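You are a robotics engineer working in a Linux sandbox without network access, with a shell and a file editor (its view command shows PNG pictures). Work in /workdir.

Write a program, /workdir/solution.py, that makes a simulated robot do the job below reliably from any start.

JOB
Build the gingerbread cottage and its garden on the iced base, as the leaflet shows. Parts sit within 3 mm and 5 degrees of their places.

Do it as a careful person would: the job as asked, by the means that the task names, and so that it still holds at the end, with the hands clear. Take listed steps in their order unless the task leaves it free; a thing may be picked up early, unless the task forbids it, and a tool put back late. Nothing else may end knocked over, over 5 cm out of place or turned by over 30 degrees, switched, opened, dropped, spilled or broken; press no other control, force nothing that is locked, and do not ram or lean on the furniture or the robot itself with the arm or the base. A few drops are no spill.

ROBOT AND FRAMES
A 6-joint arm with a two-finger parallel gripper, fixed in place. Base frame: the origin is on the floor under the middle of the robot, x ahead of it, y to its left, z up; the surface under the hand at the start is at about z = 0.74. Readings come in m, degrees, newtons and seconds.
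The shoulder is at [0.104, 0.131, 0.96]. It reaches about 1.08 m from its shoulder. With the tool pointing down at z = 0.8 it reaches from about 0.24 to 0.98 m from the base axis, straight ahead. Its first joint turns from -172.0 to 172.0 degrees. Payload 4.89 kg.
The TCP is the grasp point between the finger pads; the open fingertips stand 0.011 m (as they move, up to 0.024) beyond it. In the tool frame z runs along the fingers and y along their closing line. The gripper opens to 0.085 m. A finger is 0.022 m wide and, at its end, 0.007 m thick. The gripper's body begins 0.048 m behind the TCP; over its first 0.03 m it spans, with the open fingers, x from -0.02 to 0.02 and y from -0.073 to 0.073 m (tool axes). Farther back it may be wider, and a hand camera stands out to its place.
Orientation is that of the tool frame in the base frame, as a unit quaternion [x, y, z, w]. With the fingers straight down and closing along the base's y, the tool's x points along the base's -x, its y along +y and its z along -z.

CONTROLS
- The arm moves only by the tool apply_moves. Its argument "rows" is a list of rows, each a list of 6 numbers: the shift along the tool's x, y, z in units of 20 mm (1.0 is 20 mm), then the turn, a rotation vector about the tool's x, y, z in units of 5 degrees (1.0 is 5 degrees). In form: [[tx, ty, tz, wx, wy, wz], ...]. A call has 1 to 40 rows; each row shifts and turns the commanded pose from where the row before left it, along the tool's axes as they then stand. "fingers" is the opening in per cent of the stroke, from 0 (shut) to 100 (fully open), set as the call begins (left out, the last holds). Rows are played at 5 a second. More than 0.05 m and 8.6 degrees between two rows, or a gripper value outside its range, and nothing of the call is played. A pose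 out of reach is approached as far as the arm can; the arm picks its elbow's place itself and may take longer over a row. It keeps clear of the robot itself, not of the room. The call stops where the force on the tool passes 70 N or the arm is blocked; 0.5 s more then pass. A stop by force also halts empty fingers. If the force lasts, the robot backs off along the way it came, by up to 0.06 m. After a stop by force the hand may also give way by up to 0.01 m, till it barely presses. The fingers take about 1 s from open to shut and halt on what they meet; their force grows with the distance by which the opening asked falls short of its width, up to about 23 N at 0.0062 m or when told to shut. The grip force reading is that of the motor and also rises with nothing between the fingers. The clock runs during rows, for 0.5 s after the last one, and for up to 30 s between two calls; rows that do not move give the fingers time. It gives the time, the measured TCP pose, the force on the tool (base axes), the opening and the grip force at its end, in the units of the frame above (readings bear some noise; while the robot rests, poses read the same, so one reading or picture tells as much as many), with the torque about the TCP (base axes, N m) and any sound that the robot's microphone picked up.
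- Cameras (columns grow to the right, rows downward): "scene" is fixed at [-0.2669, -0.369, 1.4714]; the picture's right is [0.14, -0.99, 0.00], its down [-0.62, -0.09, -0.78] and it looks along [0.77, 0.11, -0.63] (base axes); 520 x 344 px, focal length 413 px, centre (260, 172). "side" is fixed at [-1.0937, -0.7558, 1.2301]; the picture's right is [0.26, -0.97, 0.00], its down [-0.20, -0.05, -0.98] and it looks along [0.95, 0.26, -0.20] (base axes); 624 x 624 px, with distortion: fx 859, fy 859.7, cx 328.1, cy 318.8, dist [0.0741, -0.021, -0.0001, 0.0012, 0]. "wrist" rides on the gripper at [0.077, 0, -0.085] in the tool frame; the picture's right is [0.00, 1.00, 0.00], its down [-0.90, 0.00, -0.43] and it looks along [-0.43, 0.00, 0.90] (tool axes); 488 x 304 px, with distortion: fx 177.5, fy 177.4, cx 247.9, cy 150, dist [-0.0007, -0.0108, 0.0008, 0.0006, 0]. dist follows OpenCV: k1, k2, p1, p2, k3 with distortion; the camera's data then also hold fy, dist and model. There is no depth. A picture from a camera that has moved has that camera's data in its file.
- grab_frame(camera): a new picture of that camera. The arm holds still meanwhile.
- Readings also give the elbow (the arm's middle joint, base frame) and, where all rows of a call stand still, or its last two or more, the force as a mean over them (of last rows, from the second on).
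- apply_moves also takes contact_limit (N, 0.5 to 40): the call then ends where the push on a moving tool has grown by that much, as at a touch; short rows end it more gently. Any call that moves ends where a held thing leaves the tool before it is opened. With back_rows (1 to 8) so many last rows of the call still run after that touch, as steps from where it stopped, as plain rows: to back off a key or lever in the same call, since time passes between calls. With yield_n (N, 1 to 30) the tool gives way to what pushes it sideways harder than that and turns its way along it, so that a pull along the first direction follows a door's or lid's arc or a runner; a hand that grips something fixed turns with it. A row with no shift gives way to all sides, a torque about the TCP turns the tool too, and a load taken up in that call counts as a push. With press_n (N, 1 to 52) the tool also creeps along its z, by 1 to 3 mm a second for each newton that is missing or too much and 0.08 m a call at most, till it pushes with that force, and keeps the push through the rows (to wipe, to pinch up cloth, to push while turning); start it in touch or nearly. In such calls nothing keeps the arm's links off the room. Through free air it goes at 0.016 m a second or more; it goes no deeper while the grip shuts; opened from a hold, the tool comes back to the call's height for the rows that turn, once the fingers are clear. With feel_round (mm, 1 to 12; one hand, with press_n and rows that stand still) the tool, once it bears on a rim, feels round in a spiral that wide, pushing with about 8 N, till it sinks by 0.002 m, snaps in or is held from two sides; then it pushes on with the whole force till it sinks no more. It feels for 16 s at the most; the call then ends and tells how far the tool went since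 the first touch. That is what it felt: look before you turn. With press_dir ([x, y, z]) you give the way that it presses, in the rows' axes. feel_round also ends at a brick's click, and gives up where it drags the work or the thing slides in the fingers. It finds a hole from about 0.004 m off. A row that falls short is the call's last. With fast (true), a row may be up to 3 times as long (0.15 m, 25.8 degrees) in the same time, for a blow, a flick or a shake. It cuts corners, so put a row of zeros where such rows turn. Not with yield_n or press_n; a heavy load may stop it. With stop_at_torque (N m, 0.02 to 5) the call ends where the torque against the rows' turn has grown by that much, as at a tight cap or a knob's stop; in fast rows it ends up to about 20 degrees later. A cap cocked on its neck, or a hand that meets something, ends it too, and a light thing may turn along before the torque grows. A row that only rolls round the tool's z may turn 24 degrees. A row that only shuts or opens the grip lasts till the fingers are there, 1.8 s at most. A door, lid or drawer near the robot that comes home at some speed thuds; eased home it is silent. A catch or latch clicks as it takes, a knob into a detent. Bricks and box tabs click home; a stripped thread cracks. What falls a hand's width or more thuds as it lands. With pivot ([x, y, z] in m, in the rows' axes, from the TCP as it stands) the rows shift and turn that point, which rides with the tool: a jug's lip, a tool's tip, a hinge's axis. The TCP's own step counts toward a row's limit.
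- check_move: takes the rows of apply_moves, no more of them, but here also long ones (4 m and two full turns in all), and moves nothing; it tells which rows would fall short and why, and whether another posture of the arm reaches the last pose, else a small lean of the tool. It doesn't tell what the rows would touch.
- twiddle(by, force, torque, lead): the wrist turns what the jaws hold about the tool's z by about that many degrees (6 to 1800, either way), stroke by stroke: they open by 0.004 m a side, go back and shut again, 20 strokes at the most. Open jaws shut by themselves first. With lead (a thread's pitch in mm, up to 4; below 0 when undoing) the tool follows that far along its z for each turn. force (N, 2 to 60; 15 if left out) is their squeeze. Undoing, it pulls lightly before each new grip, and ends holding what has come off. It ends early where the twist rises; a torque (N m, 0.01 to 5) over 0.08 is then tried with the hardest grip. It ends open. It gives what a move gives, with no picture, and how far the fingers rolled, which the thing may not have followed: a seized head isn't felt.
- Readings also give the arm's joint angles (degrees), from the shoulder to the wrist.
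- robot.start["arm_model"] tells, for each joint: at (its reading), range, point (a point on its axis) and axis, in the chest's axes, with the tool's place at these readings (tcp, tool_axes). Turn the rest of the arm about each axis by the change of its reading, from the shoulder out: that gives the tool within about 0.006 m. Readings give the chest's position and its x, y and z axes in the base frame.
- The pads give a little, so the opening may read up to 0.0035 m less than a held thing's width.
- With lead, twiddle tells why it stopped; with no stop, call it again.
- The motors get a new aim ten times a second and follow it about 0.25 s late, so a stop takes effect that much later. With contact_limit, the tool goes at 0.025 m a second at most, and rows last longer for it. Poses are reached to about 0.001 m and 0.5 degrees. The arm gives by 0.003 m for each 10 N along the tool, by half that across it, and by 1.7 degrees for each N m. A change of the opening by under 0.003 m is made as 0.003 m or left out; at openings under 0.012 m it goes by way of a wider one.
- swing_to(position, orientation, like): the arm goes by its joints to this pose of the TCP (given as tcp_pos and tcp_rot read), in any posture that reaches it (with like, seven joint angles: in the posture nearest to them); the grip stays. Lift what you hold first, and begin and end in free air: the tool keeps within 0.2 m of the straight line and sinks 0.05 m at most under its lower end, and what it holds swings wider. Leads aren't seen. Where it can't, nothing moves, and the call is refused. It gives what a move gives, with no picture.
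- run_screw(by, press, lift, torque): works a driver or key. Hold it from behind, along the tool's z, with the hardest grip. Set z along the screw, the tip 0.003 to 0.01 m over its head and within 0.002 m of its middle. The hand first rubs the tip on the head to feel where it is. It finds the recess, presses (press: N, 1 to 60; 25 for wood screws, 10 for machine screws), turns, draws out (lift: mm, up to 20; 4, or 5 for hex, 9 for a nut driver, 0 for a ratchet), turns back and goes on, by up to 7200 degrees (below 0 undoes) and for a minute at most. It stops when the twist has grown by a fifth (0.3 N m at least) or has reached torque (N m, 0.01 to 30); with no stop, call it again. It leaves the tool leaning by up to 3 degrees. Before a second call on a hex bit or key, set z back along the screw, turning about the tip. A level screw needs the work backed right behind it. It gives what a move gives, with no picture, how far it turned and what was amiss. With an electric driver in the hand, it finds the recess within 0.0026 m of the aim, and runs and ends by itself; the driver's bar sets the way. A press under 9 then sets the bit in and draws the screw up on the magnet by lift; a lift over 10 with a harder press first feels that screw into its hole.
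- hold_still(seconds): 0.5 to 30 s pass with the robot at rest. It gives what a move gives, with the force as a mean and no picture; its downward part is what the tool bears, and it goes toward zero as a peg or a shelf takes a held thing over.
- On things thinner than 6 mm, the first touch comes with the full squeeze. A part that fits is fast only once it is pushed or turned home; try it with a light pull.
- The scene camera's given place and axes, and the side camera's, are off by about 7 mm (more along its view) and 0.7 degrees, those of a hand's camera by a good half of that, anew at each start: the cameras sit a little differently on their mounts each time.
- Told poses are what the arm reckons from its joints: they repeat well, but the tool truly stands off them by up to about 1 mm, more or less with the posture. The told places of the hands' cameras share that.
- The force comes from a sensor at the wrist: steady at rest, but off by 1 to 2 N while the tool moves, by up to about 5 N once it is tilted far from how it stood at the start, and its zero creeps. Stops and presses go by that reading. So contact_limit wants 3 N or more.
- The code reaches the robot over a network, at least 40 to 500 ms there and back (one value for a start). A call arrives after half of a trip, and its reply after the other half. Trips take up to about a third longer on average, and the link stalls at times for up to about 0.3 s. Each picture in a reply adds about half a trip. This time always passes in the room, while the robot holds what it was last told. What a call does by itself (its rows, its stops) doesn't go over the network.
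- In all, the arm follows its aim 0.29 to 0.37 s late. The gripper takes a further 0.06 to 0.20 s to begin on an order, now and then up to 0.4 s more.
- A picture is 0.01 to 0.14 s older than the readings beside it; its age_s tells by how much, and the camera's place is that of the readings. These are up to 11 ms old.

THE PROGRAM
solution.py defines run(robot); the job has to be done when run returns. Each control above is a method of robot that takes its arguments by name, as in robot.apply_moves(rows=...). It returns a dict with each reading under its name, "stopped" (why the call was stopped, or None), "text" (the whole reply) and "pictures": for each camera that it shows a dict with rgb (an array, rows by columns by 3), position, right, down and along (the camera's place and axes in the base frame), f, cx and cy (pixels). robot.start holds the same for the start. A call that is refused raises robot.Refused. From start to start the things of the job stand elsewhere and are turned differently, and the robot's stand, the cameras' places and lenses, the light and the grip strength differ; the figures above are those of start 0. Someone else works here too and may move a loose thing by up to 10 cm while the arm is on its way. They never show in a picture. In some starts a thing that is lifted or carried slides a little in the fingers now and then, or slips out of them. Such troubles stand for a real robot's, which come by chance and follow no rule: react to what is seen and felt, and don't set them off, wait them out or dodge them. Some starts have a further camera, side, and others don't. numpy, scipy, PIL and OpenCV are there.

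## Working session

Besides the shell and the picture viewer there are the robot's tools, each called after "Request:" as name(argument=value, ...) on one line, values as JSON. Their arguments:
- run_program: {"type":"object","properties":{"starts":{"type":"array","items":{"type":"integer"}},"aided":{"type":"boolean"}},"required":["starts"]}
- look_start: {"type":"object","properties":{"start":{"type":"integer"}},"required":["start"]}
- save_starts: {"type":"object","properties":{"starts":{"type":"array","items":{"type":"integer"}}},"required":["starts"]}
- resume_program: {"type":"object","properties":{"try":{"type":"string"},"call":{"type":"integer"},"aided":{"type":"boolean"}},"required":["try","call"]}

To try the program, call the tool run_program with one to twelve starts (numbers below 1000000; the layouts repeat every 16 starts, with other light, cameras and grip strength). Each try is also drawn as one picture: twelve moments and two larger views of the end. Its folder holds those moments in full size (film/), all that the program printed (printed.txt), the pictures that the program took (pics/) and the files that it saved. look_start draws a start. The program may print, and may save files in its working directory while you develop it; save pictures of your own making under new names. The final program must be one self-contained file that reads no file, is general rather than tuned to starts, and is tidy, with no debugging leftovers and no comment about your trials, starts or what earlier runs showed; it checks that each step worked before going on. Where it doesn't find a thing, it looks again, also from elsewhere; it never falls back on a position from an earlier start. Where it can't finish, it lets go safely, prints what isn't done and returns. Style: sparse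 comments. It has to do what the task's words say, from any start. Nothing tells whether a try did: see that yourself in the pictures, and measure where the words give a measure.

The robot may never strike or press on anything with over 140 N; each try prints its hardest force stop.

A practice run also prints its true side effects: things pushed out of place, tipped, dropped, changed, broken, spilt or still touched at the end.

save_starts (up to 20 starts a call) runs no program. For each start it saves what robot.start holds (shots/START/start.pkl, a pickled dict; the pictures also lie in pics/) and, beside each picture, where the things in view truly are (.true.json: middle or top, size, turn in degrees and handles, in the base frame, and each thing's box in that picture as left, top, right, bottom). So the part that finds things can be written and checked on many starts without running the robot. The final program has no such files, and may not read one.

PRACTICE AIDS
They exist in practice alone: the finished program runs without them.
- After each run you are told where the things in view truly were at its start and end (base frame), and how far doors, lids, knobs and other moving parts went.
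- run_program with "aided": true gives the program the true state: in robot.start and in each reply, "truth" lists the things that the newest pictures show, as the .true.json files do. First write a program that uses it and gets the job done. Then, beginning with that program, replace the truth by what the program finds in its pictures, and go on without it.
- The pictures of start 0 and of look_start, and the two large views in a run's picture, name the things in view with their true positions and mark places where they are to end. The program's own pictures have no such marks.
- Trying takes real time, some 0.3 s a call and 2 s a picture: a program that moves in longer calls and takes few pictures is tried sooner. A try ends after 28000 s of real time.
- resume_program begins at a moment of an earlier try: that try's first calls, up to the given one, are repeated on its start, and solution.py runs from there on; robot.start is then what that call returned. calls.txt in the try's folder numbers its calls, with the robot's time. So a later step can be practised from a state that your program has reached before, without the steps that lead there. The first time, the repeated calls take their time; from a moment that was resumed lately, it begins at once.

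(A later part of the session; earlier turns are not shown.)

```bash
cd /workdir && cat src/dbg.py; cat tmp/drop.py; cat tmp/key.sh; cat tmp/fits.py; cat tmp/calls.py; ls; ls tmp
```

```text
# ---- development only
import pickle, traceback, time, os
_LOG = {'views': [], 'fits': [], 'calls': [], 'held': [], 'truth': []}
_job = [None]
_truth = [None]
def _pic(self, camera):
    r = self.robot.grab_frame(camera=camera)
    _truth[0] = r.get('truth')
    return r['pictures'][camera]
Arm.picture = _pic
def _fmt(pose):
    return '%s %s' % (np.round(pose[:3, 3], 1).tolist(), np.round(turn_of(pose), 1).tolist())
_view_init = View.__init__
def _vi(self, picture, mount=np.eye(4), tool=None, opening=None, tint=1.0):
    _view_init(self, picture, mount, tool, opening, tint)
    self.n = len(_LOG['views'])
    _LOG['views'].append((picture, mount, tool, opening, tint))
    j = _job[0]
    _LOG['held'].append((j.load.name, j.held, _name(j.load.shape)) if j and j.load else None)
    _LOG['truth'].append(_truth[0])
    if j and j.load and _truth[0]:
        ts = [t for t in _truth[0] if j.load.name.split()[-1] in t['name']]
        if ts:
            t = min(ts, key=lambda t: np.linalg.norm(np.array(t['centre']) * 1000 - tool[:3, 3]))
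            print('  T v%d' % self.n, 'true-est', np.round(carry(inv(j.board), np.array(t['centre']) * 1000) - carry(inv(j.board) @ tool @ j.held, j.load.middle), 1), 'tilt', t['tilt'])
View.__init__ = _vi
def _name(shape):
    return [k for k, v in globals().items() if v is shape and k.isupper()][0]
_refine = refine
def refine(views, shape, pose, doubt, *a, **k):
    out = _refine(views, shape, pose, doubt, *a, **k)
    others = a[0] if a else k.get('others', ())
    b = _job[0].board if _job[0].board is not None else np.eye(4)
    pts = [v.project(carry(out[0], v.visible_edges(shape, out[0], others)[:, :3])) for v in views]
    _LOG['fits'].append(([v.n for v in views], _name(shape), pose, out[0], out[1], pts, b))
    print('  fit#%d %s v%s %.2f by %s at %s' % (len(_LOG['fits']) - 1, _name(shape), [v.n for v in views], out[1], _fmt(inv(pose) @ out[0]), _fmt(inv(b) @ out[0])))
    return out
_note = Arm.note
def _nt(self, reply):
    _note(self, reply)
    self.reply = reply
    _LOG['calls'].append({k: v for k, v in reply.items() if k not in ('pictures', 'arm_model')})
    extra = [l for l in reply['text'].split('\n') if l.split(':')[0] not in ('clock', 'tcp_pos', 'tcp_rot', 'wrist_force', 'mean force', 'torque', 'gripper_width', 'gripper_force', 'joint angles', 'elbow', 'chest position', 'chest axes', "joints allow a turn about the tool's z of") and 'changed by as much' not in l]
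    if extra: print('  !! t=%.1f' % reply['clock'], extra)
Arm.note = _nt
def _wrap(cls, name, post=None):
    f = vars(cls)[name]
    def g(self, *a, **k):
        if post is None: print('==', name, getattr(self, 'name', ''), 't=%.0f' % _job[0].arm.reply['clock'], 'cpu %.0f' % time.process_time(), 'call', len(_LOG['calls']) + len(_LOG['views']) - len(_job[0].first_pictures) - 1)
        r = f(self, *a, **k)
        if post: post(self, r, *a, **k)
        return r
    setattr(cls, name, g)
def _pm(self, r, *goals, **k):
    d, a = gap(self.tool, goals[-1])
    if d > 1.8 or a > 0.7: print('  landed off %.2f mm %.2f deg' % (d, a))
_wrap(Arm, 'move', _pm)
_wrap(Arm, 'feel', lambda self, r, goal, *a, **k: print('  feel left %.2f' % r, np.round((inv(goal) @ self.tool)[:3, 3], 1), 'stop' if self.stopped else '', self.force, 'w %.1f g %.1f' % (self.opening, self.squeeze)))
_wrap(Bench, 'grasp', lambda self, r, *a, **k: print('  grasped w %.1f g %.1f' % (self.arm.opening, self.arm.squeeze), 'held', _fmt(self.held)))
_wrap(Bench, 'reach', lambda self, r, part, g: print('  grip', type(r).__name__, 'w', r.width, _fmt(r.pose), 'tilt %.0f' % tilt(part.pose @ r.pose)))
_wrap(Bench, 'bring_to_rest', lambda self, r, a: print('  rest at', _fmt(inv(self.board) @ r)))
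_wrap(Bench, 'survey', lambda self, r: print('  mount', _fmt(self.mount), 'board', _fmt(self.board), 'tint', np.round(self.tint, 2)))
_wrap(Biscuit, 'touch_down', lambda self, r, *a: print('  touch-down: held', _fmt(self.bench.held)))
for _c in (Part, Biscuit, Knobbed, Roof, Stick, Lollipop):
    for _n in list(vars(_c)):
        if _n in ('fetch', 'put', 'hunt', 'confirm', 'put_aside', 'straighten', 'stand_up'): _wrap(_c, _n)
_job_init = Bench.__init__
def _ji(self, robot):
    _job[0] = self
    _job_init(self, robot)
Bench.__init__ = _ji
_run = run
def run(robot):
    try:
        _run(robot)
    except Exception:
        print(traceback.format_exc())
    finally:
        print(' ' * 2600)
        print('END t=%.0f cpu %.0f views %d' % (_job[0].arm.reply['clock'], time.process_time(), len(_LOG['views'])), 'not done:', [p.name for p in _job[0].parts if not p.done])
        pickle.dump(_LOG, open('log.pkl', 'wb'))


def _restore(robot, run, done):
    L = pickle.load(open('/workdir/runs/%s/log.pkl' % run, 'rb'))
    bench = Bench(robot)
    bench.mount, bench.board, bench.tint = L['views'][-1][1], L['fits'][-1][6], L['views'][-1][4]
    bench.parts = kit(bench)
    for part in bench.parts[:done]:
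        part.pose, part.done = bench.board @ part.place, True
    return bench, L
def _true(bench, key):
    r = bench.arm.robot.grab_frame(camera='scene')
    ts = [t for t in r['truth'] + bench.arm.robot.grab_frame(camera='wrist')['truth'] if key in t['name']]
    t = ts[0]
    print('  TRUE', key, np.round(carry(inv(bench.board), np.array(t['centre']) * 1000), 1), 'tilt', t['tilt'], 'yaw', t['yaw'])
    return t

_DROP = {'left': None, 'done': set()}
_rng = None
_KEYS = _DROP_KEYS if '_DROP_KEYS' in globals() else ('wall', 'gable', 'roof', 'stick', 'tree', 'lollipop')
_play = Arm.play
def _dplay(self, poses, **options):
    b = _job[0]
    if self.holding and b.load.name not in _DROP['done'] and any(k in b.load.name for k in _KEYS) and not options:
        if _DROP['left'] is None: _DROP['left'] = int(_rng.integers(6, 42))
        k = _DROP['left']
        if k < len(poses):
            _DROP['done'].add(b.load.name); _DROP['left'] = None
            if k and not _play(self, poses[:k]): return False
            self.holding = False
            _play(self, poses[k:k + 3], fingers=float((self.opening + 5) / 0.87))
            print('DROPPED', b.load.name, 'at', np.round(carry(inv(b.board) @ self.tool @ b.held, b.load.middle)))
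            self.fingers(b.grip.width - 3)
            raise Slipped('dev drop')
        _DROP['left'] -= len(poses)
    return _play(self, poses, **options)
Arm.play = _dplay
_hunt = Part.hunt
def _dh(self):
    _hunt(self)
    b = self.bench
    p = inv(b.board) @ self.pose
    print('FOUND', self.name, np.round(carry(p, self.middle), 1), 'tilt %.0f' % angle(p[:3, 2], UP), 'normal %.0f' % angle(p[:3, 1], UP))
    ts = [t for t in _truth[0] or [] if self.name.split()[-1] in t['name'] or (self.name.split()[-1] == 'tree' and self.name in t['name'])]
    if ts:
        t = min(ts, key=lambda t: np.linalg.norm(np.array(t['centre']) * 1000 - self.pose[:3, 3]))
        print('TRUE ', t['name'], np.round(carry(inv(b.board), np.array(t['centre']) * 1000), 1), 'tilt', t['tilt'])
Part.hunt = _dh
_run0 = _run
def _run(robot):
    global _rng
    _rng = np.random.default_rng(int(robot.start['pictures']['scene']['rgb'].sum()))
    _run0(robot)
#!/bin/bash
# key.sh RUN : troubles only
for d in /workdir/runs/$1*; do echo "## $(basename $d)"; grep -E '^[a-zA-Z]|!!|grip Pinch|rest at|Error' $d/printed.txt | grep -v '^TRUE' | cut -c1-130 | uniq -c | sed 's/^ *1 //; s/^ *//' | head -${2:-14}; done
import sys; sys.path.insert(0,'/workdir')
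from core import *
import pickle, glob
run=glob.glob("/workdir/runs/"+sys.argv[1].zfill(3).replace(":","_start")+("*" if ":" not in sys.argv[1] else ""))[0]
L=pickle.load(open(run+'/log.pkl','rb'))
ims=[];S=float(__import__('os').environ.get('S',2))
for a in sys.argv[2:]:
    if a[0]=='v': items=[(int(a[1:]),None,a)]
    else:
        f=L['fits'][int(a)]; items=[(n,p,'#%s v%d %s %.2f'%(a,n,f[1],f[4])) for n,p in zip(f[0],f[5])]
    for n,p,t in items:
        v=View(*L['views'][n]); im=v.rgb[:,:,::-1].astype('u1')
        im=cv2.resize(im,None,fx=S,fy=S,interpolation=cv2.INTER_CUBIC)
        cs=cv2.findContours(cv2.resize(v.free,None,fx=S,fy=S),cv2.RETR_LIST,cv2.CHAIN_APPROX_NONE)[0]; cv2.drawContours(im,cs,-1,(160,80,0),1)
        if p is not None:
            for q in (p+0.5)*S-0.5: cv2.circle(im,tuple(np.round(q*16).astype(int)),10,(0,255,0),-1,cv2.LINE_AA,4)
        W=int(320*S);H=int(260*S)
        c=(p.mean(0)*S if p is not None and len(p) else np.array([244,130])*S)
        x0=int(np.clip(c[0]-W/2,0,im.shape[1]-W));y0=int(np.clip(c[1]-H/2,0,im.shape[0]-H))
        im=im[y0:y0+H,x0:x0+W].copy(); cv2.putText(im,t,(5,18),0,0.55,(0,255,255),1,cv2.LINE_AA); ims.append(im)
cols=min(3,len(ims))
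while len(ims)%cols: ims.append(ims[0]*0)
cv2.imwrite('/workdir/tmp/a.png',np.vstack([np.hstack(ims[i:i+cols]) for i in range(0,len(ims),cols)]))
import sys,pickle,glob,numpy as np
sys.path.insert(0,'/workdir')
from core import *
run=glob.glob(f'/workdir/runs/{sys.argv[1]}')[0]
L=pickle.load(open(run+'/log.pkl','rb'))
b=(L['fits'] or pickle.load(open('/workdir/runs/020_start7/log.pkl','rb'))['fits'])[-1][6]
t0,t1=float(sys.argv[2]),float(sys.argv[3])
for c in L['calls']:
    if t0<=c['clock']<=t1:
        T=inv(b)@frame(np.array(c['tcp_pos'])*1000,Rotation.from_quat(c['tcp_rot']).as_rotvec(degrees=True))
        print('%.1f'%c['clock'],np.round(T[:3,3],1),'F',c['wrist_force'],'T',c['torque'],'w %.1f'%(c['gripper_width']*1000),'g',c['gripper_force'],(c['stopped'] or '')[:110])
build.sh
core.py
pics
runs
shots
solution.py
src
start0
tmp
a.png
all_scene.png
all_wrist.png
armov.py
b.png
cal0.py
cal1.py
cal7.pkl
calls.py
cov1.py
drop.py
ev.py
exp1.py
exp10.py
exp2.py
exp3.py
exp4.py
exp5.py
exp6.py
exp7.py
exp8.py
exp9.py
fits.py
fore.py
fore2.py
geo.py
imp.py
inhand.pkl
inhand.py
inhand2.pkl
inhand2.py
inhand3.py
inhand4.py
inhand_data.py
key.sh
lay.py
leaf.py
lg.py
lol.py
masks.py
mont.py
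o1.txt
o2.txt
pipe1.py
plant.py
rect.py
roof1.py
roof2.py
scale.py
src_029
src_old
st1.py
st2.py
st3.py
st4.py
st5.py
strip.py
t1.py
t_check.py
tip.py
tr.py
track1.py
track2.py
zoom.py
```

```bash
cd /workdir && cat tmp/inhand4.py; echo ------; cat tmp/st5.py; echo -----; cat tmp/roof2.py; echo; ls runs | tail -30; nproc; bash tmp/key.sh 031 40
```

```text
import sys,pickle,time; sys.path.insert(0,'/workdir')
from core import *
import core
def find(view,shape,held):
    tips, line = view.tool @ frame((0, 0, 20)), np.r_[held[1, :3], 0]
    forms = [frame(shape.middle) @ (np.eye(4) - k * np.outer(line, line)) @ frame(-shape.middle) for k in (0, 0.03, 0.06, 0.09)]
    pose = view.tool @ held @ forms[1]
    for spans in (dict(x=(6, 3), z=(6, 3), rx=(15, 3), ry=(30, 3), rz=(6, 3)), dict(x=(3, 1), y=(2,2), z=(3, 1), rx=(3, 1.5), ry=(3, 1.5), rz=(3, 1.5))):
        pose = search([view], shape, around(tips, **spans) @ inv(tips) @ pose)
    pose = pose @ np.linalg.inv(forms[1])
    fits = [(*refine([view], shape, pose @ form, (1, 1, 1, 4, 4, 4), reaches=(4, 3, 2, 1.5, 1.5), pivot=tips), form) for form in forms]
    pose, share, form = max(fits, key=lambda fit: fit[1])
    return pose @ np.linalg.inv(form), share, [round(f[1],2) for f in fits]
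cases={'031_start1':[72,73,97,98],'031_start3':[72,73,82,83],'031_start8':[30,31,62,79,80,89,90],'031_start9':[30,31,48,83,84,101,102]}
for r,ns in cases.items():
    L=pickle.load(open(f'/workdir/runs/{r}/log.pkl','rb')); b=L['fits'][-1][6]
    for n in ns:
        view=View(*L['views'][n]); name,held,sh=L['held'][n]; shape=getattr(core,sh)
        t0=time.time()
        pose,share,all_=find(view,shape,held)
        ts=[t for t in L['truth'][n] if name.split()[-1] in t['name']]
        t=min(ts,key=lambda t:np.linalg.norm(np.array(t['centre'])*1000-view.tool[:3,3]))
        c=np.array(t['centre'])*1000-b[:3,:3]@(1.3,-0.3,0.6)
        print(r,n,name,all_,'err(part)',np.round(carry(inv(pose),c)-shape.middle,1),'tilt %.1f true'%angle(pose[:3,2],UP),t['tilt'],'yaw %.1f'%np.degrees(np.arctan2(pose[1,0],pose[0,0])),t['yaw'],'%.1fs'%(time.time()-t0))
------
import sys,pickle,glob,time; sys.path.insert(0,'/workdir')
from core import *
for r in ['031_start1','031_start3','031_start10']:
    L=pickle.load(open('/workdir/runs/'+r+'/log.pkl','rb')); n=0
    for k,f in enumerate(L['fits']):
        if f[1]!='STICK' or len(f[0])!=2: continue
        n+=1
        if n>4: break
        b=f[6]; views=[View(*L['views'][n]) for n in f[0]]
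        t=[t for n in f[0] for t in L['truth'][n] or [] if 'stick' in t['name']][0]
        c=np.array(t['centre'])*1000-b[:3,:3]@(1.3,-0.3,0.6)
        for rep in range(2):
            t0=time.time()
            p=stripiest(views,f[3][:3,3]+RANDOM.normal(0,15,(10000,3)))
            p=from_axes(p[:3, 3], np.cross(p[:3, 1], UP), np.cross(np.cross(p[:3, 1], UP), p[:3, 1]))
            p2,s2=refine(views,STICK,search(views,STICK,around(p,y=(8,1))),(1,1,1,1,0,1),reaches=(1.5,1.5))
            print(r,k,f[0],'%.2f'%striped(views,p[None])[0],'err',np.round(carry(inv(p),c),1),'pitch %.1f'%(90-angle(p[:3,1],UP)),'| edges %.2f'%s2,np.round(carry(inv(p2),c),1),'pitch %.1f'%(90-angle(p2[:3,1],UP)),'%.2f'%striped(views,p2[None])[0],'%.1fs'%(time.time()-t0))
-----
import sys,pickle,glob,time; sys.path.insert(0,'/workdir')
from core import *
for r in sorted(glob.glob('/workdir/runs/03[01]_*')):
    L=pickle.load(open(r+'/log.pkl','rb'))
    for k,f in enumerate(L['fits']):
        if f[1]!='ROOF' or len(f[0])!=2: continue
        b=f[6]; views=[View(*L['views'][n]).unpiped() for n in f[0]]
        ts=[t for n in f[0] for t in L['truth'][n] or [] if 'roof' in t['name']]
        if not ts: continue
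        t=min(ts,key=lambda t:np.linalg.norm(np.array(t['centre'])*1000-f[3][:3,3]))
        def show(p,s): return '%.2f z%5.1f t%4.1f'%(s,(carry(p,(0,0,13))-np.array(t['centre'])*1000)[2]+0.6,angle(p[:3,2],UP))
        p2,s2=refine(views,ROOF,f[2],(3,)*6,reaches=(1.5,1.5,1.5))
        flat=from_axes((*f[2][:2,3],b[2,3]),f[2][:3,0],UP)
        flat=search(views,ROOF,around(flat,x=(4,1),y=(4,1),rz=(3,1.5)))
        p3,s3=refine(views,ROOF,flat,(3,3,0.1,0.1,0.1,3),reaches=(2,1.5,1.5))
        print(r[-11:],k,'true tilt %2d z %5.1f'%(t['tilt'],t['centre'][2]*1000-763),'| search',show(f[2],0),'| was',show(f[3],f[4]),'| short',show(p2,s2),'| flat',show(p3,s3))

018_start5
018_start6
018_start8
019_start0
020_start7
021_start7
022_start7
023_start7
024_start7
025_start7
026_start7
027_start7
028_start7
029_start0
029_start1
029_start2
029_start4
029_start5
029_start6
030_start0
030_start1
030_start4
030_start7
031_start1
031_start10
031_start3
031_start7
031_start8
031_start9
032_start7
2
## 031_start1
FOUND left roof [ 244.6 -134.1    0.9] tilt 0 normal 90
FOUND right roof [237.5  36.   -1.2] tilt 5 normal 90
FOUND lollipop [-68.8 136.1   9.1] tilt 76 normal 90
DROPPED right wall at [-2.  6. 73.]
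right wall: dev drop
FOUND right wall [-1.7  4.6 51.5] tilt 0 normal 90
DROPPED left wall at [-72.   5.  57.]
left wall: dev drop
FOUND left wall [-72.1   4.6  40.9] tilt 1 normal 90
DROPPED window gable at [-30.  45. 143.]
window gable: dev drop
FOUND window gable [-27.9  43.8  76.9] tilt 2 normal 88
DROPPED door gable at [-125.  -74.   99.]
door gable: dev drop
FOUND door gable [-176.2 -150.4    8.5] tilt 105 normal 19
grip Pinch w 9.9 [-71.8, 25.4, 70.8] [98.0, 69.3, -0.0] tilt 51
rest at [-180.0, 0.0, 0.0] [0.0, 0.0, 120.0]
FOUND door gable [-219.6  -11.6   21.1] tilt 74 normal 17
grip Pinch w 9.9 [75.0, 20.7, 74.0] [-96.8, -116.4, 67.8] tilt 53
rest at [-180.0, 0.0, 0.0] [-0.0, -0.0, -120.0]
FOUND door gable [-177.3  -14.7   59.3] tilt 0 normal 90
DROPPED left roof at [-174.  -41.   41.]
left roof: dev drop
FOUND left roof [-165.7  -80.5   20.4] tilt 1 normal 91
DROPPED right roof at [178.  19.  63.]
right roof: dev drop
FOUND right roof [214.7  27.    0.7] tilt 0 normal 90
!! t=806.9 ['heard: thud']
DROPPED candy stick at [ 48.   5. 165.]
candy stick: dev drop
right roof: the fingers met something
FOUND candy stick [86.   4.7 14.7] tilt 1 normal 89
20 candy stick: the hand has no room to take it
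Stopped: the candy stick could not be put in its place. Not done: candy stick, notched tree, pointed tree, lollipop
END t=1228 cpu 114 views 211 not done: ['candy stick', 'notched tree', 'pointed tree', 'lollipop']
## 031_start10
FOUND left roof [240.4 -90.1   0.5] tilt 1 normal 90
FOUND right roof [239.9   9.9   0.3] tilt 1 normal 90
FOUND lollipop [-361.5 -151.7    5. ] tilt 90 normal 90
DROPPED right wall at [12.  5. 57.]
right wall: dev drop
FOUND right wall [11.3  4.7 41.1] tilt 1 normal 91
DROPPED left wall at [-247.  -61.   73.]
left wall: dev drop
FOUND left wall [-274.8  -82.5   33.8] tilt 1 normal 89
DROPPED window gable at [-30.  82. 111.]
window gable: dev drop
FOUND window gable [-30.   81.1  76.9] tilt 1 normal 89
DROPPED door gable at [-30. -74. 123.]
door gable: dev drop
FOUND door gable [-29.5 -56.5  73.7] tilt 20 normal 110
DROPPED left roof at [-146. -120.   42.]
left roof: dev drop
FOUND left roof [-104.7 -137.1    2. ] tilt 8 normal 89
right roof: the fingers met something
DROPPED candy stick at [329. -35.  50.]
candy stick: dev drop
FOUND candy stick [355.1 -39.8  20.7] tilt 1 normal 89
DROPPED notched tree at [152.  -5.  81.]
notched tree: dev drop
FOUND notched tree [177.6  17.4  40.7] tilt 1 normal 90
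DROPPED pointed tree at [100.  18. 156.]
pointed tree: dev drop
FOUND pointed tree [102.1  18.2  70.9] tilt 0 normal 90
!! t=1108.9 ['heard: thud, thud']
DROPPED lollipop at [-323. -135.  217.]
!! t=1110.8 ['heard: thud, thud']
lollipop: dev drop
3 lollipop: it was not found
Stopped: the lollipop could not be put in its place. Not done: lollipop
END t=1642 cpu 84 views 259 not done: ['lollipop']
## 031_start3
FOUND left roof [ 235.2 -117.6    0.8] tilt 1 normal 90
FOUND right roof [239.7   9.3   0.3] tilt 1 normal 90
FOUND lollipop [-160.8   33.9   13.2] tilt 86 normal 90
DROPPED right wall at [-300.  -30.   93.]
right wall: dev drop
FOUND right wall [-300.4  -28.7   33.5] tilt 1 normal 91
DROPPED left wall at [-217.  -35.   93.]
left wall: dev drop
FOUND left wall [-246.9  -58.    33.2] tilt 1 normal 91
DROPPED window gable at [-178.   85.   99.]
window gable: dev drop
FOUND window gable [-217.7   93.4   58.9] tilt 1 normal 89
!! t=389.9 ['stopped in row 8: the held thing left the tool; the commanded pose is now the measured one']
door gable: it slipped out of the fingers
FOUND door gable [-268.7  -43.8   15.2] tilt 90 normal 0
grip Pinch w 9.9 [-73.4, 23.4, 72.4] [99.6, 76.6, 8.7] tilt 55
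rest at [-180.0, 90.0, 0.0] [-0.0, -0.0, -120.0]
FOUND door gable [-142.7   72.    22.7] tilt 79 normal 14
grip Pinch w 9.9 [73.4, 23.4, 72.4] [-93.9, -122.0, 78.8] tilt 55
rest at [-180.0, -45.0, 0.0] [0.0, 0.0, 120.0]
!! t=645.5 ['heard: thud']
DROPPED left roof at [ 235. -117.  117.]
left roof: dev drop
FOUND left roof [ 233.9 -115.2    0.9] tilt 0 normal 90
!! t=687.4 ['stopped in row 6: the held thing left the tool; the commanded pose is now the measured one']
left roof: it slipped out of the fingers
FOUND left roof [ 233.6 -114.1    0.8] tilt 0 normal 90
DROPPED candy stick at [261. -23.  50.]
candy stick: dev drop
FOUND candy stick [294.6 -30.1   6.2] tilt 0 normal 90
DROPPED notched tree at [ 78. -35.  73.]
!! t=920.3 ['heard: crash']
notched tree: dev drop
3 notched tree: it was not found
Stopped: the notched tree could not be put in its place. Not done: notched tree, pointed tree, lollipop
END t=1400 cpu 109 views 239 not done: ['notched tree', 'pointed tree', 'lollipop']
## 031_start7
FOUND left roof [239.7 -90.7   0.9] tilt 1 normal 90
FOUND right roof [239.7   9.1   1. ] tilt 1 normal 90
FOUND lollipop [-196.3  154.3    8.1] tilt 70 normal 90
DROPPED right wall at [-251.  -17.   73.]
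right wall: dev drop
FOUND right wall [-276.4  -21.    44.5] tilt 1 normal 89
DROPPED left wall at [-104.    5.   73.]
left wall: dev drop
FOUND left wall [-92.1  24.1  21.5] tilt 91 normal 1
grip Pinch w 13.8 [52.5, 25.5, 63.7] [100.8, 100.8, -41.8] tilt 46
left wall: the fingers met something
grip Pinch w 13.8 [52.5, 26.8, 61.8] [94.2, 94.2, -49.0] tilt 36
left wall: the fingers met something
grip Pinch w 13.8 [52.5, 23.5, 66.0] [107.3, 107.3, -33.8] tilt 56
left wall: the fingers met something
grip Pinch w 66 [11.0, 13.6, 33.0] [-0.0, 127.3, -127.3] tilt 1
rest at [495.0, 63.0, -6.5] [90.0, -0.0, 0.0]
grip Pinch w 13.8 [52.5, 25.5, 63.7] [100.8, 100.8, -41.8] tilt 44
!! t=346.5 ["out of reach, approached as far as the arm can: row 40 (row 40: the arm would meet the robot's body; short by 0.002
left wall: the arm was stopped: out of reach
!! t=347.4 ["out of reach, approached as far as the arm can: row 1 (row 1: the arm would meet the robot's body; short by 0.004 m
!! t=348.4 ["out of reach, approached as far as the arm can: row 1 (row 1: the arm would meet the robot's body; short by 0.011 m
left wall: the arm was stopped: out of reach
!! t=349.4 ["out of reach, approached as far as the arm can: row 1 (row 1: the arm would meet the robot's body; short by 0.004 m
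!! t=350.4 ["out of reach, approached as far as the arm can: row 1 (row 1: the arm would meet the robot's body; short by 0.011 m
left wall: the arm was stopped: out of reach
!! t=351.3 ["out of reach, approached as far as the arm can: row 1 (row 1: the arm would meet the robot's body; short by 0.004 m
!! t=352.3 ["out of reach, approached as far as the arm can: row 1 (row 1: the arm would meet the robot's body; short by 0.011 m
left wall: the arm was stopped: out of reach
!! t=353.3 ["out of reach, approached as far as the arm can: row 1 (row 1: the arm would meet the robot's body; short by 0.004 m
!! t=354.3 ["out of reach, approached as far as the arm can: row 1 (row 1: the arm would meet the robot's body; short by 0.011 m
left wall: the arm was stopped: out of reach
!! t=355.2 ["out of reach, approached as far as the arm can: row 1 (row 1: the arm would meet the robot's body; short by 0.004 m
!! t=356.2 ["out of reach, approached as far as the arm can: row 1 (row 1: the arm would meet the robot's body; short by 0.011 m
left wall: the arm was stopped: out of reach
!! t=357.2 ["out of reach, approached as far as the arm can: row 1 (row 1: the arm would meet the robot's body; short by 0.004 m
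!! t=358.2 ["out of reach, approached as far as the arm can: row 1 (row 1: the arm would meet the robot's body; short by 0.011 m
left wall: the arm was stopped: out of reach
!! t=359.1 ["out of reach, approached as far as the arm can: row 1 (row 1: the arm would meet the robot's body; short by 0.004 m
!! t=360.1 ["out of reach, approached as far as the arm can: row 1 (row 1: the arm would meet the robot's body; short by 0.011 m
## 031_start8
FOUND left roof [239.6 -92.4   0.6] tilt 1 normal 90
FOUND right roof [240.8   7.6   0.6] tilt 1 normal 90
FOUND lollipop [-182.5   96.2   11.2] tilt 80 normal 90
DROPPED right wall at [-15.   6.  73.]
right wall: dev drop
FOUND right wall [-19.4  21.1  21.3] tilt 90 normal 0
grip Pinch w 13.8 [52.5, 25.5, 63.7] [100.8, 100.8, -41.8] tilt 45
rest at [-180.0, -0.0, 0.0] [-0.0, -0.0, -120.0]
DROPPED left wall at [-72.   6.  66.]
left wall: dev drop
FOUND left wall [-73.1   5.8  41.2] tilt 1 normal 91
DROPPED window gable at [-30.  82.  99.]
window gable: dev drop
FOUND window gable [-29.6  81.6  77.1] tilt 1 normal 91
DROPPED door gable at [-30. -36. 147.]
door gable: dev drop
FOUND door gable [-33.4 -95.9  21.5] tilt 90 normal 0
grip Pinch w 9.9 [-73.4, 23.4, 72.4] [99.6, 76.6, 8.7] tilt 55
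!! t=451.7 ['stopped in row 8: the held thing left the tool; the commanded pose is now the measured one']
door gable: it slipped out of the fingers
FOUND door gable [ -36. -127.   11.] tilt 108 normal 18
grip Pinch w 9.9 [-71.8, 25.4, 70.8] [98.0, 69.3, -0.0] tilt 59
rest at [-180.0, -0.0, 0.0] [0.0, 0.0, 120.0]
FOUND door gable [-218.   -13.4   14.7] tilt 84 normal 8
grip Pinch w 9.9 [-73.4, 23.4, 72.4] [99.6, 76.6, 8.7] tilt 47
rest at [-180.0, -0.0, 0.0] [0.0, 0.0, 120.0]
FOUND door gable [-232.5  -27.8   19.7] tilt 90 normal 4
grip Pinch w 9.9 [73.4, 23.4, 72.4] [-93.9, -122.0, 78.8] tilt 52
rest at [-180.0, -0.0, 0.0] [-0.0, -0.0, -120.0]
FOUND door gable [-130.5  -28.5   20.7] tilt 79 normal 13
grip Pinch w 9.9 [-73.4, 23.4, 72.4] [99.6, 76.6, 8.7] tilt 52
door gable: the fingers met something
grip Pinch w 9.9 [-71.8, 25.4, 70.8] [98.0, 69.3, -0.0] tilt 42
door gable: the fingers met something
grip Pinch w 13.8 [54.5, 24.9, 7.0] [69.3, -69.3, 69.3] tilt 13
rest at [495.0, 104.0, -6.5] [90.0, 0.0, -0.0]
grip Pinch w 9.9 [71.8, 25.4, 70.8] [90.0, 127.3, -90.0] tilt 45
rest at [525.0, 30.0, -10.0] [-0.0, -0.0, -90.0]
28 door gable: no viewpoint is free
Stopped: the door gable could not be put in its place. Not done: door gable, left roof, right roof, candy stick, notched tree, poi
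## 031_start9
FOUND left roof [240.2 -90.    0.4] tilt 1 normal 90
FOUND right roof [240.   10.    0.5] tilt 1 normal 90
FOUND lollipop [-198.8   45.    11.3] tilt 81 normal 90
DROPPED right wall at [-192.   -2.   93.]
right wall: dev drop
FOUND right wall [-226.7    8.2   24.4] tilt 45 normal 135
grip Pinch w 13.8 [52.5, -20.8, 68.4] [-113.4, 113.4, 25.1] tilt 20
rest at [-165.0, 120.0, 0.0] [0.0, 0.0, 30.0]
!! t=256.3 ['stopped in row 14: the held thing left the tool; the commanded pose is now the measured one']
left wall: it slipped out of the fingers
FOUND left wall [-176.8  -26.5   18.5] tilt 70 normal 20
grip Pinch w 13.8 [-52.5, 23.5, 66.0] [107.3, 107.3, -33.8] tilt 35
DROPPED left wall at [-172.    8.  116.]
left wall: dev drop
FOUND left wall [-299.4   36.9   81.3] tilt 129 normal 97
5 left wall: the fingers did not close on it
left wall: the fingers met something
FOUND left wall [-185.5  -15.6   21. ] tilt 73 normal 18
grip Pinch w 13.8 [-52.5, 23.5, 66.0] [107.3, 107.3, -33.8] tilt 39
rest at [-165.0, 120.0, 0.0] [-0.0, -0.0, -150.0]
DROPPED window gable at [-30.  82. 136.]
window gable: dev drop
FOUND window gable [-81.7 128.3  10.3] tilt 108 normal 18
grip Pinch w 13.8 [-54.5, 27.2, 3.0] [54.3, -54.3, 77.6] tilt 4
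window gable: the fingers met something
grip Pinch w 9.9 [68.6, 24.7, 67.6] [41.8, 100.8, -100.8] tilt 18
rest at [495.0, 149.0, -6.5] [90.0, -0.0, 0.0]
grip Pinch w 9.9 [73.4, 23.4, 72.4] [-93.9, -122.0, 78.8] tilt 54
!! t=830.7 ['stopped in row 15: the held thing left the tool; the commanded pose is now the measured one']
window gable: it slipped out of the fingers
FOUND window gable [496.2  65.6  -6.2] tilt 90 normal 0
grip Pinch w 9.9 [-71.8, 25.4, 70.8] [98.0, 69.3, -0.0] tilt 45
!! t=958.9 ['stopped in row 5: the held thing left the tool; the commanded pose is now the measured one']
window gable: it slipped out of the fingers
FOUND window gable [496.7  64.7  -6.2] tilt 89 normal 1
grip Pinch w 9.9 [71.8, 25.4, 70.8] [90.0, 127.3, -90.0] tilt 45
!! t=1110.9 ['stopped in row 18: the held thing left the tool; the commanded pose is now the measured one']
window gable: it slipped out of the fingers
FOUND window gable [485.  -18.5  -1.5] tilt 89 normal 5
grip Pinch w 9.9 [-73.4, 23.4, 72.4] [99.6, 76.6, 8.7] tilt 51
```

```bash
cd /workdir && python3 - <<'E'
import pickle,glob,numpy as np
for r in sorted(glob.glob('runs/030*')+glob.glob('runs/031*')):
    try: L=pickle.load(open(r+'/log.pkl','rb'))
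    except Exception as e: print(r,e); continue
    J=np.array([c['joint angles'] for c in L['calls']])
    print(r,J.min(0),J.max(0))
E
```

```text
runs/030_start0 [ -84.3   -0.8    0.    51.9   84.1   48.8 -169.3] [-15.8  57.8   0.  125.7 168.3 131.5 120.7]
runs/030_start1 [ -92.     6.2    0.    60.    88.1   51.7 -165.7] [-26.1  54.9   0.  117.  150.1 134.3 115.6]
runs/030_start4 [ -77.4    7.     0.    42.5   88.1   46.9 -165.2] [-13.2  60.    0.  119.6 177.8 130.8 125.2]
runs/030_start7 [ -87.9   -3.6    0.    74.4   98.2   48.4 -156.5] [-13.1  41.2   0.  138.6 164.6 131.  160.7]
runs/031_start1 [ -91.9    6.2    0.    69.5   87.9   53.5 -150.6] [-14.9  45.4   0.  142.9 233.2 140.2 107.5]
runs/031_start10 [ -80.8    8.8    0.    37.6   86.7   47.9 -126.9] [  5.9  60.4   0.  119.6 179.5 132.8 169.4]
runs/031_start3 [ -81.3   -4.4    0.    21.4   46.7   39.  -130.3] [  5.4  72.5   0.  132.8 152.3 144.5 125.5]
runs/031_start7 [-111.9   -3.8    0.    78.6   77.8   49.3 -109.5] [-13.   46.3   0.  133.2 187.2 107.  120.7]
runs/031_start8 [-117.4   -1.6    0.    19.    38.4   42.8 -160.3] [-19.8  68.3   0.  148.1 241.8 141.4 161.1]
runs/031_start9 [-112.4  -12.5    0.    17.7   53.7   20.8 -170.2] [-15.2  66.5   0.  121.1 220.6 120.5 168.7]
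```

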